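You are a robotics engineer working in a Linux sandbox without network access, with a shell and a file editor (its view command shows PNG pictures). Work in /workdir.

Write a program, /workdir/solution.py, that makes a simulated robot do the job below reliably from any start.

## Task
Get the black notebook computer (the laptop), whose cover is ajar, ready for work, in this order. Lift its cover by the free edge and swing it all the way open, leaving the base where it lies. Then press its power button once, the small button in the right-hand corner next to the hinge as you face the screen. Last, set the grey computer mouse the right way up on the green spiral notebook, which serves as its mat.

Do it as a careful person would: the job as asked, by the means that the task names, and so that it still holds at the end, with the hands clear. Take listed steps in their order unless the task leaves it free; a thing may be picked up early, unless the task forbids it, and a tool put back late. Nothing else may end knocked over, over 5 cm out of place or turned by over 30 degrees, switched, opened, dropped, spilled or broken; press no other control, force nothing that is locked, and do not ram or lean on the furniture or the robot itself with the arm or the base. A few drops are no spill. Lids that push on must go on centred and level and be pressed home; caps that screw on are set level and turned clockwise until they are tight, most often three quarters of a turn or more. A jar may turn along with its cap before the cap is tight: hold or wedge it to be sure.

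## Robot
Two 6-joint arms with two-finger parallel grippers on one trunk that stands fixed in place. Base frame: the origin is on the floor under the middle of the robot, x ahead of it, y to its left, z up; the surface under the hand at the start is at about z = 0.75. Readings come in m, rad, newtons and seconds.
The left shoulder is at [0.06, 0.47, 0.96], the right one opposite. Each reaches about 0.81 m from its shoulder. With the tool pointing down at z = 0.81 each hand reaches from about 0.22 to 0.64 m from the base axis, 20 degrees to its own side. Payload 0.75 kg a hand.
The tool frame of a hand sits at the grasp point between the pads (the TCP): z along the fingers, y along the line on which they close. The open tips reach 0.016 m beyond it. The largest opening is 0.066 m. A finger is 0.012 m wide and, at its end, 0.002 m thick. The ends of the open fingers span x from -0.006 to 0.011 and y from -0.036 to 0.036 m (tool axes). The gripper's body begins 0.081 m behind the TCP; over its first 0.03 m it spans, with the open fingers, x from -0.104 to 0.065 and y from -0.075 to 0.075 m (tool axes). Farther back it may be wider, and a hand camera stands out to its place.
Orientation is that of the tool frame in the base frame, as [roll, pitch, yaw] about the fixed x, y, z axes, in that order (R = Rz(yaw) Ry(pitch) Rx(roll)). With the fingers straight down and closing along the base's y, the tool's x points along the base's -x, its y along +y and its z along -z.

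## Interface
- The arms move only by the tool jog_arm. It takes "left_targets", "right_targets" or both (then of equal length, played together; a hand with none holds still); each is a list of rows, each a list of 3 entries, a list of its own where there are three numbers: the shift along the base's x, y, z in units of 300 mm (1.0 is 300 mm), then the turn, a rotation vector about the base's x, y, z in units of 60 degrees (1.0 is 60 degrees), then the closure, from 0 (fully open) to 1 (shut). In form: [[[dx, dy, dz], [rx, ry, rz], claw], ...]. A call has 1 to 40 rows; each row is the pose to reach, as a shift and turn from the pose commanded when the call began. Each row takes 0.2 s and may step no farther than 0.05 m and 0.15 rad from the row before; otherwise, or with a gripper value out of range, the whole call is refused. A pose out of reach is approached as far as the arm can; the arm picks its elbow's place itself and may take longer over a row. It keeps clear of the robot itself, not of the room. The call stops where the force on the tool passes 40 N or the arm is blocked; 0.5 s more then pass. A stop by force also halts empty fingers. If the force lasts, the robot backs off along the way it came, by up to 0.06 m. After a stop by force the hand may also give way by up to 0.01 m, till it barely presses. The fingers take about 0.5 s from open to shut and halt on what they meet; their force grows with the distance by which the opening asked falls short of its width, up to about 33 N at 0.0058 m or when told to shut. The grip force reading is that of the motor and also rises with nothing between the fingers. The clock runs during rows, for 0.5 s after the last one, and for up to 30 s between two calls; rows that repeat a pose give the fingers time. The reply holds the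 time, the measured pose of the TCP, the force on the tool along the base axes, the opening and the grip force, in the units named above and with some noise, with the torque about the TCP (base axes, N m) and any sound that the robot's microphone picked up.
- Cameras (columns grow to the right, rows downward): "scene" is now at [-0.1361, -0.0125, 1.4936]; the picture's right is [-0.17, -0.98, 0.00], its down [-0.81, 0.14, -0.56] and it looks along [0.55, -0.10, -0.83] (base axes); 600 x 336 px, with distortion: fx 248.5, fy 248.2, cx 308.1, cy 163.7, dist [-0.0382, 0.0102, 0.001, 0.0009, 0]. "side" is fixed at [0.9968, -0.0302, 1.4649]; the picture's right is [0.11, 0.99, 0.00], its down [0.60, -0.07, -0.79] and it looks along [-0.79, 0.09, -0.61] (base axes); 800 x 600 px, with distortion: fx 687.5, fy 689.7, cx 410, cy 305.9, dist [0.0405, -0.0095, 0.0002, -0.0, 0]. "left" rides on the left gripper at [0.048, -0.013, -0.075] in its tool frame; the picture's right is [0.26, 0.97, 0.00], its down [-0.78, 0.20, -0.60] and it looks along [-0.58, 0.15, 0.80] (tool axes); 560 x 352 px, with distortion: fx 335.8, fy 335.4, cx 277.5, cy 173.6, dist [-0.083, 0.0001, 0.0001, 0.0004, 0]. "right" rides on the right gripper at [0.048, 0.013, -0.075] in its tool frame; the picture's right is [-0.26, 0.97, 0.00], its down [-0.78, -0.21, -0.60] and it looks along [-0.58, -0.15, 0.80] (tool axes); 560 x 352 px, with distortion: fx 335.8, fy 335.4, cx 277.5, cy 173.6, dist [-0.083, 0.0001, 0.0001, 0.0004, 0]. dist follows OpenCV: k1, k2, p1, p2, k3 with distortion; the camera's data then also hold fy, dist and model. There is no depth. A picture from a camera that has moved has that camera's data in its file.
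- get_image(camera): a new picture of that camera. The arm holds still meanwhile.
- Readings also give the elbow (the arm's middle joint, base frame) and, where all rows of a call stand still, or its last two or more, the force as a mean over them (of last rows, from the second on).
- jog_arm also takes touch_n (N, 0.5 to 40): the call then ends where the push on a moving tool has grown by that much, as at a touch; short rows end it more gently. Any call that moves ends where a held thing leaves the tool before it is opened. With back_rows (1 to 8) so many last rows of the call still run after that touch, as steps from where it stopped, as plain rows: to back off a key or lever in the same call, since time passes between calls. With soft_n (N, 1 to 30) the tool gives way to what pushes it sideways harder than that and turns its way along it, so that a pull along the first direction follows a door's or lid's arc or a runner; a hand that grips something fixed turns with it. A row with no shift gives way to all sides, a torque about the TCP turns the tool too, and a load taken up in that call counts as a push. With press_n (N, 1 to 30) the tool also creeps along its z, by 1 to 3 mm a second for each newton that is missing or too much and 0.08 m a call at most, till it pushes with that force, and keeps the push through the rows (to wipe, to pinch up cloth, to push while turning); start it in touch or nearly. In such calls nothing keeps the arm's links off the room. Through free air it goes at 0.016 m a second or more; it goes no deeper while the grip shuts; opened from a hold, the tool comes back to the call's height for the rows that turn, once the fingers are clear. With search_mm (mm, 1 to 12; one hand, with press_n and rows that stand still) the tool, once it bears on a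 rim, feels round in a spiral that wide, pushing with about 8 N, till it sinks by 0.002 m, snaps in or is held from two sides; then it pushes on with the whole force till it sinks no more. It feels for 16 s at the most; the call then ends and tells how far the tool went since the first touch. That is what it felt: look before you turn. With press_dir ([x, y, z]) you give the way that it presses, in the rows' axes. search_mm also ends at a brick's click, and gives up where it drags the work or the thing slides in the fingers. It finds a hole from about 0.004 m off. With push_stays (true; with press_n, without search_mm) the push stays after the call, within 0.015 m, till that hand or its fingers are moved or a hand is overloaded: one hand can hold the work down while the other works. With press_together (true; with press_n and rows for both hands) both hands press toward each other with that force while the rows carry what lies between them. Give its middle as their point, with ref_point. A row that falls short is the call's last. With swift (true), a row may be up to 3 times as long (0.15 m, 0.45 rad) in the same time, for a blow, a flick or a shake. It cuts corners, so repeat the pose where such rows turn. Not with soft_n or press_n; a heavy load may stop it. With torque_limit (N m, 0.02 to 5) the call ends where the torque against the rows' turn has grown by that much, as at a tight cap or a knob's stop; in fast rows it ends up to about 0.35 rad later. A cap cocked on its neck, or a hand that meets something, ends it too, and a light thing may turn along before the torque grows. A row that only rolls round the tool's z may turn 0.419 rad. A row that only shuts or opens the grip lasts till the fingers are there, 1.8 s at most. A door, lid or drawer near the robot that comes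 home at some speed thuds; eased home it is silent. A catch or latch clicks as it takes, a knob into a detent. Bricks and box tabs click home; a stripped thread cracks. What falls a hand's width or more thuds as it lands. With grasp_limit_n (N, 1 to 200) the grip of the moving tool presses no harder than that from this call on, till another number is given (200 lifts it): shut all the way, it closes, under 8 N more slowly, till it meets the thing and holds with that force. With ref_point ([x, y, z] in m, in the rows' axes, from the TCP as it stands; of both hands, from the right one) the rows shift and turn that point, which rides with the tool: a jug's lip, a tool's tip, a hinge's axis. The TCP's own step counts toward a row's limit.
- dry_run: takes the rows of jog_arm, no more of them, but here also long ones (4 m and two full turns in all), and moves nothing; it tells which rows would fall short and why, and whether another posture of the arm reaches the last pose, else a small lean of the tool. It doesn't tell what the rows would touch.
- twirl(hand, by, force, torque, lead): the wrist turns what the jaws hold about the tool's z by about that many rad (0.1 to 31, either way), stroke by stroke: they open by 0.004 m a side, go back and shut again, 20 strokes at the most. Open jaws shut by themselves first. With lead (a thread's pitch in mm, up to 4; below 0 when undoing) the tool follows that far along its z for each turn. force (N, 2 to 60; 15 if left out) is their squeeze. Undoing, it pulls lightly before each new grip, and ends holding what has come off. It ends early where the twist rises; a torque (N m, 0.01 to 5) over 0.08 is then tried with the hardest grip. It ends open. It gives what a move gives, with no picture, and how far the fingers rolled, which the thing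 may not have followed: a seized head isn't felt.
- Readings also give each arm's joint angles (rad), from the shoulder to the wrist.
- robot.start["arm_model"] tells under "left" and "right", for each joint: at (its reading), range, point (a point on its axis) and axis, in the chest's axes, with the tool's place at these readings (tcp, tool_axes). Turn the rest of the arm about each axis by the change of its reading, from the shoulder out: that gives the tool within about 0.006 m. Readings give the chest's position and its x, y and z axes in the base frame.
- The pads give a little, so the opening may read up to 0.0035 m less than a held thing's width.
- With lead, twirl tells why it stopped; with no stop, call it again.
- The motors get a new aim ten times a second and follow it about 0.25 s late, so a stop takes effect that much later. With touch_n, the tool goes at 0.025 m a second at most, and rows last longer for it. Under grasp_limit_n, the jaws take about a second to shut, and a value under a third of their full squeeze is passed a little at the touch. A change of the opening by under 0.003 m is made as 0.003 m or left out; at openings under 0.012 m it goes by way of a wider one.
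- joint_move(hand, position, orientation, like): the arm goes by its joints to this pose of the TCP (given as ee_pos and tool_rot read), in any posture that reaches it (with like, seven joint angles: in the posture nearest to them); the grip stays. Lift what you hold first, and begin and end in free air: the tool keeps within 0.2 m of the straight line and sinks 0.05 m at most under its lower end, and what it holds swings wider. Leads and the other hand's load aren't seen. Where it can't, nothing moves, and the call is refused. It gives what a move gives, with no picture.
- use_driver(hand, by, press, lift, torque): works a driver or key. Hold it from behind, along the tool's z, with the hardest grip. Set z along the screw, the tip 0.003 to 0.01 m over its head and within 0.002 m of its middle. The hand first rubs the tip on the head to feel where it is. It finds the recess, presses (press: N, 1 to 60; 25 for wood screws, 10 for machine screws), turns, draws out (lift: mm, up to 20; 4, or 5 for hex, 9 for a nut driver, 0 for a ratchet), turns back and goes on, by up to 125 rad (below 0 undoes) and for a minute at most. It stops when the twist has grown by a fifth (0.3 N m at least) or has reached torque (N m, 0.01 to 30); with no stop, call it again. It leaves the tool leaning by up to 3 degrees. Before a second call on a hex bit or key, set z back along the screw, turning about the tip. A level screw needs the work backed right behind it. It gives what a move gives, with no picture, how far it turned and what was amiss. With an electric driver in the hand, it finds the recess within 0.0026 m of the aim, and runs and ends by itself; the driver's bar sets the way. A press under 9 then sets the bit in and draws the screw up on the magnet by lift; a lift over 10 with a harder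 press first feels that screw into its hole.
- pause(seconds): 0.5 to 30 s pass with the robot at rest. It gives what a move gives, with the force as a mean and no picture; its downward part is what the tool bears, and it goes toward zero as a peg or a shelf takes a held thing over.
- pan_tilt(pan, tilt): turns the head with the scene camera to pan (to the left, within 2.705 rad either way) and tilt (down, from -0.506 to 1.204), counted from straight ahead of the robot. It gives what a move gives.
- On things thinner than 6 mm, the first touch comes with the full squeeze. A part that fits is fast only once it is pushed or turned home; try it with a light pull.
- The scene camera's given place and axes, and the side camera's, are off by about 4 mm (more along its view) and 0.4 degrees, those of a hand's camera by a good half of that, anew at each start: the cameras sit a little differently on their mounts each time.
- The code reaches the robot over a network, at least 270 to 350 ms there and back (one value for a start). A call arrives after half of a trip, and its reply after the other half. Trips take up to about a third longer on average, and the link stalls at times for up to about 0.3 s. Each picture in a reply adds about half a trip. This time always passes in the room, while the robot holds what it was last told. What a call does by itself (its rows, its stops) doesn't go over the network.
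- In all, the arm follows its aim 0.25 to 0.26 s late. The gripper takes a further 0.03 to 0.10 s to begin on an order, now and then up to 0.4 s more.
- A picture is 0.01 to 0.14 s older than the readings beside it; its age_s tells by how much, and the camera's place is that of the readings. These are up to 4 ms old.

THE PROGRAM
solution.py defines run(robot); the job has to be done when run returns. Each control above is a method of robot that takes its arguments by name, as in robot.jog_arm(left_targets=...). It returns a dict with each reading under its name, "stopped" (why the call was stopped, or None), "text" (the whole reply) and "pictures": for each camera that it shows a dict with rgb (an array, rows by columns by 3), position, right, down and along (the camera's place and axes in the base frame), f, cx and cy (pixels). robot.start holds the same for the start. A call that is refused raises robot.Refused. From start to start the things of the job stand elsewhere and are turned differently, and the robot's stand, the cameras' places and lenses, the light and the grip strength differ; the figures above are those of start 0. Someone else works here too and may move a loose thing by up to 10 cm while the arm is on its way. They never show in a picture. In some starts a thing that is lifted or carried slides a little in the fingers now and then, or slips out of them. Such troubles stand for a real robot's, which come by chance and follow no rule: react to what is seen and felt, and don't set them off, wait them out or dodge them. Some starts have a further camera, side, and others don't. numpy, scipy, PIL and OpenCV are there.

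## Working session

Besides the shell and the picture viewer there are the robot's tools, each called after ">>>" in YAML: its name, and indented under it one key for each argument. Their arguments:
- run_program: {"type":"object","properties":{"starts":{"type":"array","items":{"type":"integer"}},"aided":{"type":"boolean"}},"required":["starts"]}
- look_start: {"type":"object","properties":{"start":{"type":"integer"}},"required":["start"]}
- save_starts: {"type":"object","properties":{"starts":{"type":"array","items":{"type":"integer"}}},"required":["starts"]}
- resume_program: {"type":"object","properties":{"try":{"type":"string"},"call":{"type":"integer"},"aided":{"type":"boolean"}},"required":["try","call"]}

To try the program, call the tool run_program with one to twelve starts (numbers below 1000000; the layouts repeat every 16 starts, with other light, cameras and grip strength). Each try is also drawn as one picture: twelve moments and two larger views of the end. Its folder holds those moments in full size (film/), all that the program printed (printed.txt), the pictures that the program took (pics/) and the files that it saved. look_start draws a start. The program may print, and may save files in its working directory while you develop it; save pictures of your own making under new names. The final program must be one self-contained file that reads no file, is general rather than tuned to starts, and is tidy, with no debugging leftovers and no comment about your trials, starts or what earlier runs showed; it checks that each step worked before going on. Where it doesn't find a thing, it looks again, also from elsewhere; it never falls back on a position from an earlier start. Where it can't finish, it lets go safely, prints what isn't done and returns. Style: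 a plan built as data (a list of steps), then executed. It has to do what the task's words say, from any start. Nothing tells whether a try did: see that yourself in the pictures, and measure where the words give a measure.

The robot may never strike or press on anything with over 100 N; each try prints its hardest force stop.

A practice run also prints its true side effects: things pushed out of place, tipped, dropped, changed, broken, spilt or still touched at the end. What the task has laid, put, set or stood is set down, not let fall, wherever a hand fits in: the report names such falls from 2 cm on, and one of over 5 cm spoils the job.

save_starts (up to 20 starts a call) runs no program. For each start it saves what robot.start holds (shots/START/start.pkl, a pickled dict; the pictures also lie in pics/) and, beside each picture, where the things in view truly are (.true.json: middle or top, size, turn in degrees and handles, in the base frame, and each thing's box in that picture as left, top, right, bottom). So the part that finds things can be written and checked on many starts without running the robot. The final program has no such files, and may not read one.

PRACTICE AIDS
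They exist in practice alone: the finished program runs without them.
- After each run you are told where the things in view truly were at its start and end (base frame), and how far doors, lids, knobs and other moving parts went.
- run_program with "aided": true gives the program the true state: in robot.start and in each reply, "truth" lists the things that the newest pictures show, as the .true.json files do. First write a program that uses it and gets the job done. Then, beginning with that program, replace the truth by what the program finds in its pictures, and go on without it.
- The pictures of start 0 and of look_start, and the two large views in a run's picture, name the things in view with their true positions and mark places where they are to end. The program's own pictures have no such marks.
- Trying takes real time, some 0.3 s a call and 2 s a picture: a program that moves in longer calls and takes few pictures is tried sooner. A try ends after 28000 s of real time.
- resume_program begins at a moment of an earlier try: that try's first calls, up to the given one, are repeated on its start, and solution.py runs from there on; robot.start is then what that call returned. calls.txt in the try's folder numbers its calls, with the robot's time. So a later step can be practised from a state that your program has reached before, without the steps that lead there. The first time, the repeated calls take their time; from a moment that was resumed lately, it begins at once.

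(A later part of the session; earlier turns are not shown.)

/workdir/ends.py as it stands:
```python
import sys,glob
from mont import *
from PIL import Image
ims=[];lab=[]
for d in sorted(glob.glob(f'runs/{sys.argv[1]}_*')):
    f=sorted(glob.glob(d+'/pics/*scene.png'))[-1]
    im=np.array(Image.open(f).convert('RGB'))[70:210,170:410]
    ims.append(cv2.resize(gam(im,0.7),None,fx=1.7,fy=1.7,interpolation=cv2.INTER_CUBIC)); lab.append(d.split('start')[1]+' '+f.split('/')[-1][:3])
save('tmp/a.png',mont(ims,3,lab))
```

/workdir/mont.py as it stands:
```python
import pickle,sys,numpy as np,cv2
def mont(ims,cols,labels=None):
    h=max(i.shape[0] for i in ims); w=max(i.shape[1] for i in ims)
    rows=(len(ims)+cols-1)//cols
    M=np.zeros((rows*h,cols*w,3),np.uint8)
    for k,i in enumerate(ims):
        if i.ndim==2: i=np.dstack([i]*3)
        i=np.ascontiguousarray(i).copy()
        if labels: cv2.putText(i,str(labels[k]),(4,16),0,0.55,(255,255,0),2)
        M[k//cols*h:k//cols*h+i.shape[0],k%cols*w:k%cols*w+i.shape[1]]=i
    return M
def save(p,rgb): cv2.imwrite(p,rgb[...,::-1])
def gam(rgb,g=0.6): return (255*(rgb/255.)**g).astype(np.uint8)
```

View /workdir/tmp/b.png

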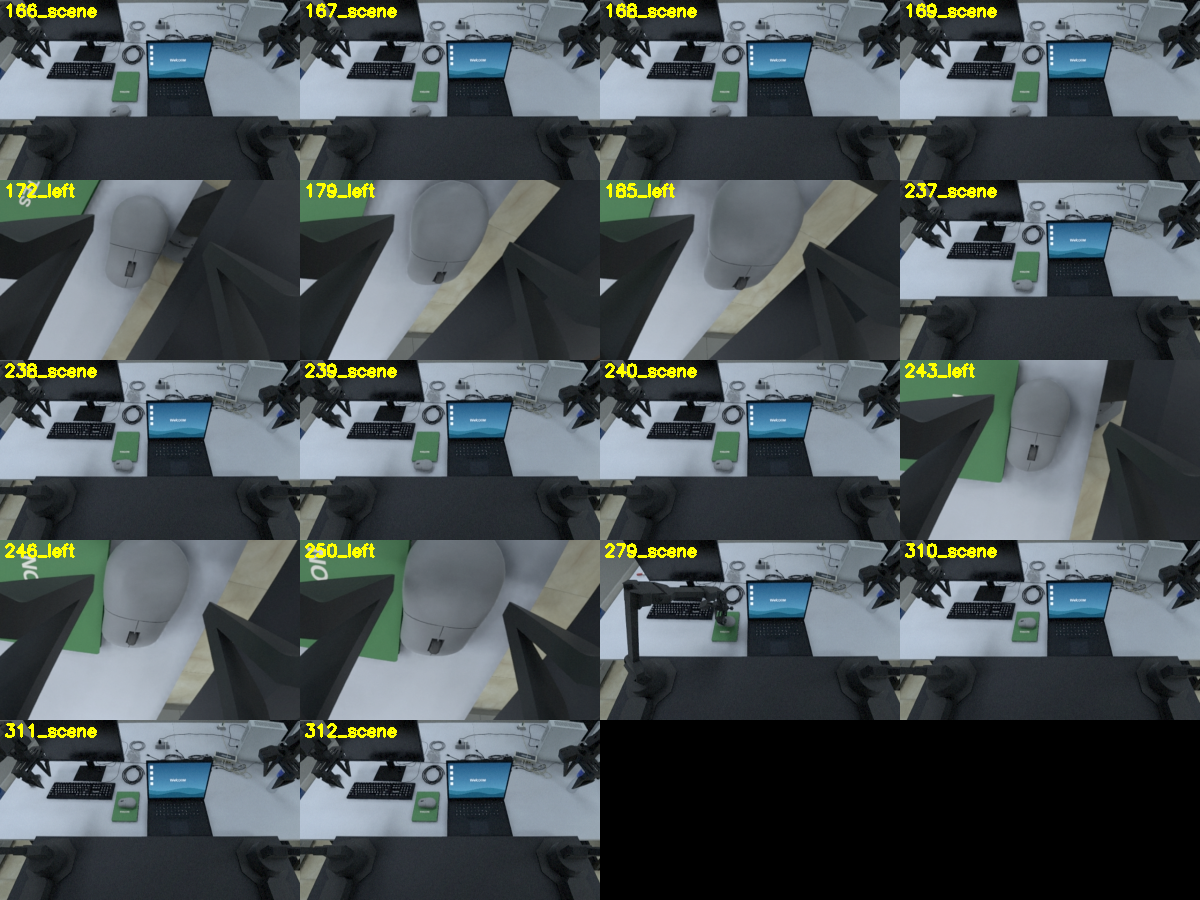

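>>> run_program:
  starts: [70000,161803,271828,424249,662610,999991]

```text
start 70000: the program ran to its end; ended at 347 s after 227 calls; force stops 0; side effects: none; picture: runs/056_start70000/film.png
truly, at the start (base frame, m): laptop lid middle [0.382, -0.03, 0.813], turned to 19.9 degrees (shut 0.0, open 105.0); computer mouse middle [0.28, 0.32, 0.769], turned 12.0 degrees; notebook middle [0.445, 0.27, 0.756], turned -90.0 degrees; laptop middle [0.375, -0.03, 0.76], turned 90.0 degrees
truly, at the end (base frame, m): laptop lid middle [0.524, -0.029, 0.887], turned to 105.0 degrees (shut 0.0, open 105.0); laptop power button middle [0.473, -0.189, 0.766], slid to -0.0 (shut 0.0, open 0.002); computer mouse middle [0.438, 0.265, 0.782], turned 15.0 degrees; notebook middle [0.445, 0.27, 0.756], turned -90.0 degrees; Right key middle [0.526, 0.48, 0.772], slid to -0.0 (shut 0.0, open 0.004); number pad 0 key middle [0.525, 0.447, 0.772], slid to -0.0 (shut 0.0, open 0.004); Down key middle [0.526, 0.498, 0.772], slid to -0.0 (shut 0.0, open 0.004); number pad dot key middle [0.524, 0.419, 0.772], slid to -0.0 (shut 0.0, open 0.004); Left key middle [0.527, 0.517, 0.772], slid to -0.0 (shut 0.0, open 0.004); right Ctrl key middle [0.527, 0.543, 0.772], slid to -0.0 (shut 0.0, open 0.004); number pad 1 key middle [0.544, 0.456, 0.772], slid to -0.0 (shut 0.0, open 0.004); number pad Enter key middle [0.533, 0.4, 0.772], slid to -0.0 (shut 0.0, open 0.004); number pad 2 key middle [0.543, 0.437, 0.772], slid to -0.0 (shut 0.0, open 0.004); Up key middle [0.545, 0.498, 0.772], slid to -0.0 (shut 0.0, open 0.004); Menu key middle [0.528, 0.566, 0.772], slid to -0.0 (shut 0.0, open 0.004); number pad 3 key middle [0.543, 0.419, 0.772], slid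 to -0.0 (shut 0.0, open 0.004)
truly, parts that move: laptop lid turns from 0 (shut) to 105 (open) degrees: 19.9 at the start, 19.6 to 105 on the way, 105 at the end; Right key slides from 0 (shut) to 4 (open) mm: -0 at the start, -0 to -0 on the way, -0 at the end; number pad 0 key slides from 0 (shut) to 4 (open) mm: -0 at the start, -0 to -0 on the way, -0 at the end; Down key slides from 0 (shut) to 4 (open) mm: -0 at the start, -0 to -0 on the way, -0 at the end; number pad dot key slides from 0 (shut) to 4 (open) mm: -0 at the start, -0 to -0 on the way, -0 at the end; Left key slides from 0 (shut) to 4 (open) mm: -0 at the start, -0 to -0 on the way, -0 at the end; right Ctrl key slides from 0 (shut) to 4 (open) mm: -0 at the start, -0 to -0 on the way, -0 at the end; number pad 1 key slides from 0 (shut) to 4 (open) mm: -0 at the start, -0 to -0 on the way, -0 at the end
All steps are done.

start 161803: the program ran to its end; ended at 354 s after 227 calls; force stops 0; side effects: none; picture: runs/056_start161803/film.png
truly, at the start (base frame, m): laptop lid middle [0.382, -0.08, 0.812], turned to 19.8 degrees (shut 0.0, open 105.0); computer mouse middle [0.295, 0.2, 0.769], turned 0.0 degrees; notebook middle [0.471, 0.2, 0.756], turned 90.0 degrees; laptop middle [0.375, -0.08, 0.76], turned 90.0 degrees
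truly, at the end (base frame, m): laptop lid middle [0.52, -0.079, 0.887], turned to 105.0 degrees (shut 0.0, open 105.0); laptop power button middle [0.472, -0.239, 0.766], slid to -0.0 (shut 0.0, open 0.002); computer mouse middle [0.471, 0.2, 0.782], turned 2.0 degrees; notebook middle [0.471, 0.2, 0.756], turned 90.0 degrees; Left key middle [0.527, 0.467, 0.772], slid to -0.0 (shut 0.0, open 0.004); Down key middle [0.526, 0.448, 0.772], slid to -0.0 (shut 0.0, open 0.004); right Ctrl key middle [0.527, 0.493, 0.772], slid to -0.0 (shut 0.0, open 0.004); Right key middle [0.526, 0.43, 0.772], slid to -0.0 (shut 0.0, open 0.004); Menu key middle [0.528, 0.516, 0.772], slid to -0.0 (shut 0.0, open 0.004); number pad 0 key middle [0.525, 0.397, 0.772], slid to -0.0 (shut 0.0, open 0.004); Fn key middle [0.529, 0.539, 0.772], slid to -0.0 (shut 0.0, open 0.004); Up key middle [0.545, 0.448, 0.772], slid to -0.0 (shut 0.0, open 0.004); number pad dot key middle [0.524, 0.369, 0.772], slid to -0.0 (shut 0.0, open 0.004); right Alt key middle [0.529, 0.563, 0.772], slid to -0.0 (shut 0.0, open 0.004); right Shift key middle [0.547, 0.506, 0.772], slid to -0.0 (shut 0.0, open 0.004); number pad 1 key middle [0.544, 0.406, 0.772], slid to -0.0 (shut 0.0, open 0.004)
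truly, parts that move: laptop lid turns from 0 (shut) to 105 (open) degrees: 19.8 at the start, 19.5 to 105 on the way, 105 at the end; Left key slides from 0 (shut) to 4 (open) mm: -0 at the start, -0 to -0 on the way, -0 at the end; Down key slides from 0 (shut) to 4 (open) mm: -0 at the start, -0 to -0 on the way, -0 at the end; right Ctrl key slides from 0 (shut) to 4 (open) mm: -0 at the start, -0 to -0 on the way, -0 at the end; Right key slides from 0 (shut) to 4 (open) mm: -0 at the start, -0 to -0 on the way, -0 at the end; Menu key slides from 0 (shut) to 4 (open) mm: -0 at the start, -0 to -0 on the way, -0 at the end; number pad 0 key slides from 0 (shut) to 4 (open) mm: -0 at the start, -0 to -0 on the way, -0 at the end; Fn key slides from 0 (shut) to 4 (open) mm: -0 at the start, -0 to -0 on the way, -0 at the end
All steps are done.

start 271828: the program ran to its end; ended at 353 s after 223 calls; force stops 0; side effects: none; picture: runs/056_start271828/film.png
truly, at the start (base frame, m): laptop lid middle [0.432, -0.13, 0.812], turned to 19.8 degrees (shut 0.0, open 105.0); computer mouse middle [0.332, 0.226, 0.769], turned 172.0 degrees; notebook middle [0.495, 0.17, 0.756], turned -90.0 degrees; laptop middle [0.425, -0.13, 0.76], turned 90.0 degrees
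truly, at the end (base frame, m): laptop lid middle [0.574, -0.129, 0.887], turned to 105.0 degrees (shut 0.0, open 105.0); computer mouse middle [0.494, 0.162, 0.782], turned 172.0 degrees; notebook middle [0.495, 0.17, 0.756], turned -90.0 degrees; Menu key middle [0.578, 0.466, 0.772], slid to -0.0 (shut 0.0, open 0.004); right Ctrl key middle [0.577, 0.443, 0.772], slid to -0.0 (shut 0.0, open 0.004); Fn key middle [0.579, 0.49, 0.772], slid to -0.0 (shut 0.0, open 0.004); Left key middle [0.577, 0.417, 0.772], slid to -0.0 (shut 0.0, open 0.004); right Alt key middle [0.579, 0.513, 0.772], slid to -0.0 (shut 0.0, open 0.004); Down key middle [0.576, 0.398, 0.772], slid to -0.0 (shut 0.0, open 0.004); Right key middle [0.576, 0.38, 0.772], slid to -0.0 (shut 0.0, open 0.004); right Shift key middle [0.596, 0.456, 0.772], slid to -0.0 (shut 0.0, open 0.004); slash key middle [0.597, 0.491, 0.772], slid to -0.0 (shut 0.0, open 0.004); dot key middle [0.598, 0.51, 0.772], slid to -0.0 (shut 0.0, open 0.004); number pad 0 key middle [0.575, 0.347, 0.772], slid to -0.0 (shut 0.0, open 0.004); Up key middle [0.595, 0.398, 0.772], slid to -0.0 (shut 0.0, open 0.004); Space key middle [0.581, 0.583, 0.772], slid to -0.0 (shut 0.0, open 0.004)
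truly, parts that move: laptop lid turns from 0 (shut) to 105 (open) degrees: 19.8 at the start, 19.5 to 105 on the way, 105 at the end; Menu key slides from 0 (shut) to 4 (open) mm: -0 at the start, -0 to -0 on the way, -0 at the end; right Ctrl key slides from 0 (shut) to 4 (open) mm: -0 at the start, -0 to -0 on the way, -0 at the end; Fn key slides from 0 (shut) to 4 (open) mm: -0 at the start, -0 to -0 on the way, -0 at the end; Left key slides from 0 (shut) to 4 (open) mm: -0 at the start, -0 to -0 on the way, -0 at the end; right Alt key slides from 0 (shut) to 4 (open) mm: -0 at the start, -0 to -0 on the way, -0 at the end; Down key slides from 0 (shut) to 4 (open) mm: -0 at the start, -0 to -0 on the way, -0 at the end; Right key slides from 0 (shut) to 4 (open) mm: -0 at the start, -0 to -0 on the way, -0 at the end
All steps are done.

start 424249: the program ran to its end; ended at 368 s after 228 calls; force stops 0; side effects: none; picture: runs/056_start424249/film.png
truly, at the start (base frame, m): laptop lid middle [0.382, -0.08, 0.813], turned to 20.0 degrees (shut 0.0, open 105.0); computer mouse middle [0.283, 0.224, 0.769], turned 7.0 degrees; notebook middle [0.44, 0.203, 0.756], turned 90.0 degrees; laptop middle [0.375, -0.08, 0.76], turned 90.0 degrees
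truly, at the end (base frame, m): laptop lid middle [0.526, -0.085, 0.887], turned to 105.0 degrees (shut 0.0, open 105.0); laptop power button middle [0.473, -0.243, 0.766], slid to -0.0 (shut 0.0, open 0.002); computer mouse middle [0.438, 0.205, 0.782], turned 9.0 degrees; notebook middle [0.44, 0.203, 0.756], turned 90.0 degrees; Left key middle [0.527, 0.467, 0.772], slid to -0.0 (shut 0.0, open 0.004); Down key middle [0.526, 0.448, 0.772], slid to -0.0 (shut 0.0, open 0.004); Right key middle [0.526, 0.43, 0.772], slid to -0.0 (shut 0.0, open 0.004); right Ctrl key middle [0.527, 0.493, 0.772], slid to -0.0 (shut 0.0, open 0.004); Menu key middle [0.528, 0.516, 0.772], slid to -0.0 (shut 0.0, open 0.004); number pad 0 key middle [0.525, 0.397, 0.772], slid to -0.0 (shut 0.0, open 0.004); Fn key middle [0.529, 0.54, 0.772], slid to -0.0 (shut 0.0, open 0.004); number pad dot key middle [0.524, 0.369, 0.772], slid to -0.0 (shut 0.0, open 0.004); right Alt key middle [0.529, 0.563, 0.772], slid to -0.0 (shut 0.0, open 0.004); right Shift key middle [0.546, 0.506, 0.772], slid to -0.0 (shut 0.0, open 0.004); number pad Enter key middle [0.533, 0.35, 0.772], slid to -0.0 (shut 0.0, open 0.004); Enter key middle [0.565, 0.501, 0.772], slid to -0.0 (shut 0.0, open 0.004)
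truly, parts that move: laptop lid turns from 0 (shut) to 105 (open) degrees: 20 at the start, 19.8 to 105 on the way, 105 at the end; right Ctrl key slides from 0 (shut) to 4 (open) mm: -0 at the start, -0 to -0 on the way, -0 at the end; Menu key slides from 0 (shut) to 4 (open) mm: -0 at the start, -0 to -0 on the way, -0 at the end; number pad 0 key slides from 0 (shut) to 4 (open) mm: -0 at the start, -0 to -0 on the way, -0 at the end; Fn key slides from 0 (shut) to 4 (open) mm: -0 at the start, -0 to -0 on the way, -0 at the end; number pad dot key slides from 0 (shut) to 4 (open) mm: -0 at the start, -0 to -0 on the way, -0 at the end; right Shift key slides from 0 (shut) to 4 (open) mm: -0 at the start, -0 to -0 on the way, -0 at the end; right Alt key slides from 0 (shut) to 4 (open) mm: -0 at the start, -0 to -0 on the way, -0 at the end
All steps are done.

start 662610: the program ran to its end; ended at 351 s after 220 calls; force stops 0; side effects: none; picture: runs/056_start662610/film.png
truly, at the start (base frame, m): laptop lid middle [0.382, -0.03, 0.812], turned to 19.8 degrees (shut 0.0, open 105.0); computer mouse middle [0.282, 0.36, 0.769], turned 9.0 degrees; notebook middle [0.445, 0.27, 0.756], turned -90.0 degrees; laptop middle [0.375, -0.03, 0.76], turned 90.0 degrees
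truly, at the end (base frame, m): laptop lid middle [0.522, -0.031, 0.887], turned to 105.0 degrees (shut 0.0, open 105.0); laptop power button middle [0.469, -0.189, 0.766], slid to -0.0 (shut 0.0, open 0.002); computer mouse middle [0.441, 0.268, 0.782], turned 10.0 degrees; notebook middle [0.443, 0.27, 0.756], turned -90.0 degrees; number pad 0 key middle [0.525, 0.447, 0.772], slid to -0.0 (shut 0.0, open 0.004); Down key middle [0.526, 0.498, 0.772], slid to -0.0 (shut 0.0, open 0.004); right Ctrl key middle [0.528, 0.543, 0.772], slid to -0.0 (shut 0.0, open 0.004); number pad Enter key middle [0.533, 0.4, 0.772], slid to -0.0 (shut 0.0, open 0.004); Menu key middle [0.528, 0.566, 0.772], slid to -0.0 (shut 0.0, open 0.004); Fn key middle [0.529, 0.589, 0.772], slid to -0.0 (shut 0.0, open 0.004); right Shift key middle [0.547, 0.556, 0.772], slid to -0.0 (shut 0.0, open 0.004); right Alt key middle [0.529, 0.613, 0.772], slid to -0.0 (shut 0.0, open 0.004); Enter key middle [0.565, 0.551, 0.772], slid to -0.0 (shut 0.0, open 0.004); number pad plus key middle [0.57, 0.399, 0.772], slid to -0.0 (shut 0.0, open 0.004); backslash key middle [0.584, 0.544, 0.772], slid to -0.0 (shut 0.0, open 0.004); empty water bottle middle [0.59, -0.69, 0.86], turned -90.0 degrees
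truly, parts that move: laptop lid turns from 0 (shut) to 105 (open) degrees: 19.8 at the start, 19.5 to 105 on the way, 105 at the end; Right key slides from 0 (shut) to 4 (open) mm: -0 at the start, -0 to -0 on the way, -0 at the end; number pad 0 key slides from 0 (shut) to 4 (open) mm: -0 at the start, -0 to -0 on the way, -0 at the end; Down key slides from 0 (shut) to 4 (open) mm: -0 at the start, -0 to -0 on the way, -0 at the end; number pad dot key slides from 0 (shut) to 4 (open) mm: -0 at the start, -0 to -0 on the way, -0 at the end; right Ctrl key slides from 0 (shut) to 4 (open) mm: -0 at the start, -0 to -0 on the way, -0 at the end; number pad Enter key slides from 0 (shut) to 4 (open) mm: -0 at the start, -0 to -0 on the way, -0 at the end; number pad 1 key slides from 0 (shut) to 4 (open) mm: -0 at the start, -0 to -0 on the way, -0 at the end
All steps are done.

start 999991: the program ran to its end; ended at 366 s after 230 calls; force stops 0; side effects: none; picture: runs/056_start999991/film.png
truly, at the start (base frame, m): laptop lid middle [0.382, -0.08, 0.813], turned to 19.8 degrees (shut 0.0, open 105.0); computer mouse middle [0.295, 0.2, 0.769], turned 0.0 degrees; notebook middle [0.506, 0.223, 0.756], turned -95.0 degrees; laptop middle [0.375, -0.08, 0.76], turned 90.0 degrees
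truly, at the end (base frame, m): laptop lid middle [0.523, -0.078, 0.887], turned to 105.0 degrees (shut 0.0, open 105.0); laptop power button middle [0.473, -0.237, 0.766], slid to -0.0 (shut 0.0, open 0.002); computer mouse middle [0.506, 0.221, 0.782], turned 2.0 degrees; notebook middle [0.506, 0.223, 0.756], turned -95.0 degrees; Left key middle [0.527, 0.467, 0.772], slid to -0.0 (shut 0.0, open 0.004); Down key middle [0.526, 0.448, 0.772], slid to -0.0 (shut 0.0, open 0.004); right Ctrl key middle [0.527, 0.493, 0.772], slid to -0.0 (shut 0.0, open 0.004); Right key middle [0.526, 0.43, 0.772], slid to -0.0 (shut 0.0, open 0.004); Menu key middle [0.528, 0.516, 0.772], slid to -0.0 (shut 0.0, open 0.004); number pad 0 key middle [0.525, 0.397, 0.772], slid to -0.0 (shut 0.0, open 0.004); Fn key middle [0.529, 0.539, 0.772], slid to -0.0 (shut 0.0, open 0.004); number pad dot key middle [0.524, 0.369, 0.772], slid to -0.0 (shut 0.0, open 0.004); Up key middle [0.545, 0.448, 0.772], slid to -0.0 (shut 0.0, open 0.004); right Alt key middle [0.529, 0.563, 0.772], slid to -0.0 (shut 0.0, open 0.004); right Shift key middle [0.547, 0.506, 0.772], slid to -0.0 (shut 0.0, open 0.004); number pad 1 key middle [0.544, 0.406, 0.772], slid to -0.0 (shut 0.0, open 0.004)
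truly, parts that move: laptop lid turns from 0 (shut) to 105 (open) degrees: 19.8 at the start, 19.6 to 105 on the way, 105 at the end; Left key slides from 0 (shut) to 4 (open) mm: -0 at the start, -0 to -0 on the way, -0 at the end; Down key slides from 0 (shut) to 4 (open) mm: -0 at the start, -0 to -0 on the way, -0 at the end; right Ctrl key slides from 0 (shut) to 4 (open) mm: -0 at the start, -0 to -0 on the way, -0 at the end; Right key slides from 0 (shut) to 4 (open) mm: -0 at the start, -0 to -0 on the way, -0 at the end; Menu key slides from 0 (shut) to 4 (open) mm: -0 at the start, -0 to -0 on the way, -0 at the end; number pad 0 key slides from 0 (shut) to 4 (open) mm: -0 at the start, -0 to -0 on the way, -0 at the end; Fn key slides from 0 (shut) to 4 (open) mm: -0 at the start, -0 to -0 on the way, -0 at the end
All steps are done.
```

```bash
cd /workdir && python3 ends.py 055 && cp tmp/a.png tmp/c1.png && python3 ends.py 056 && python3 -c "
import cv2,numpy as np
cv2.imwrite('tmp/c.png',np.vstack([cv2.imread('tmp/c1.png'),cv2.imread('tmp/a.png')]))"; cmp solution.py runs/056_start999991/solution.py && echo same; grep -n -i "DEV\|truth\|note(\|pickle\|imwrite\|trial\b" solution.py; grep -n "print(" solution.py; grep -c '' solution.py; sed -n 50,62p solution.py
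```

```text
same
1007:            print(f"Trying to {step.name}: {trouble}.")
1015:            print("Not done: " + "; ".join(rest.name for rest in PLAN[number:]) + ".")
1017:    print("All steps are done.")
1017


class Trouble(Exception):
    """A step has not worked."""


# ---------------------------------------------------------------- geometry

Pose = namedtuple("Pose", "pos rot")


def shifted(pose, offset):
    return Pose(pose.pos + offset, pose.rot)
```

View /workdir/tmp/c.png

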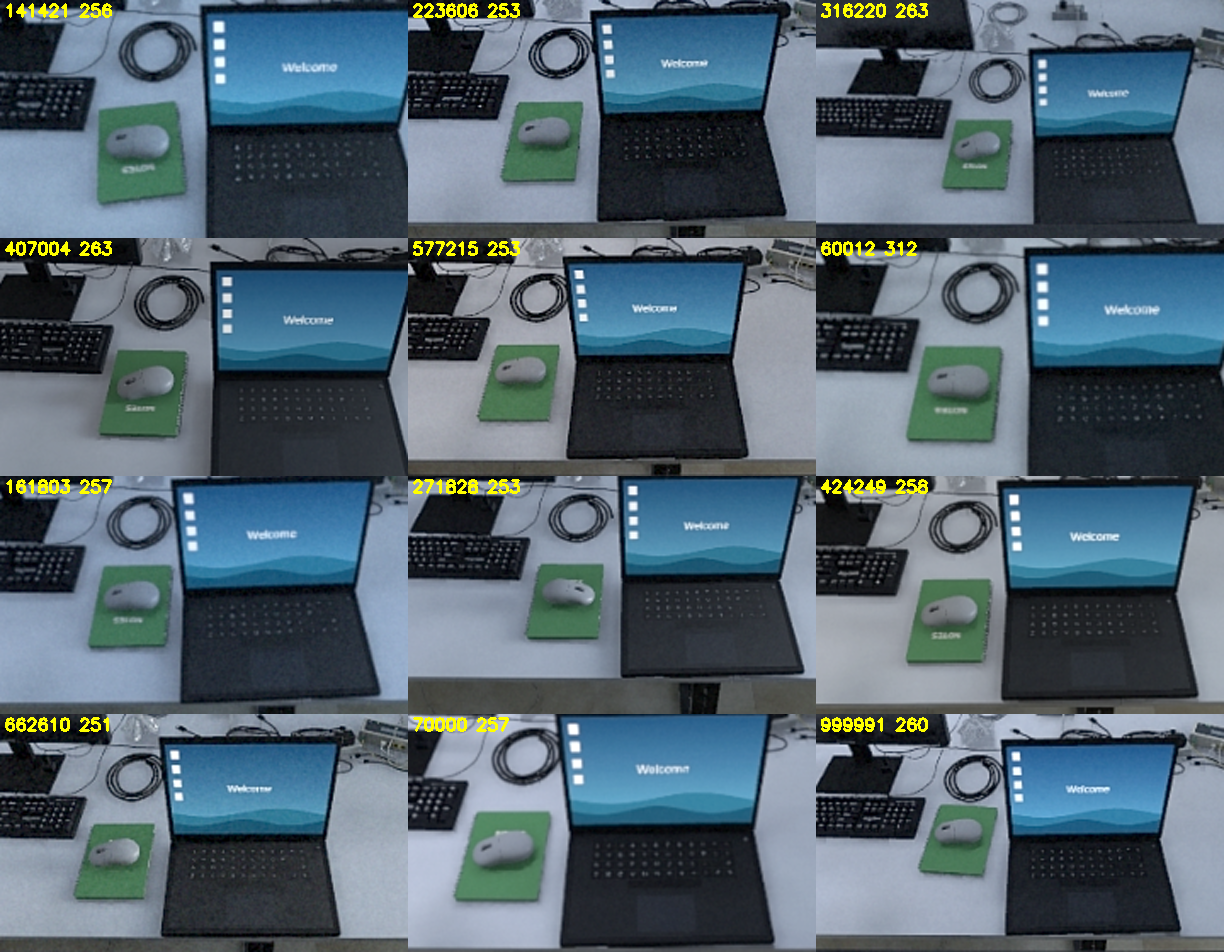

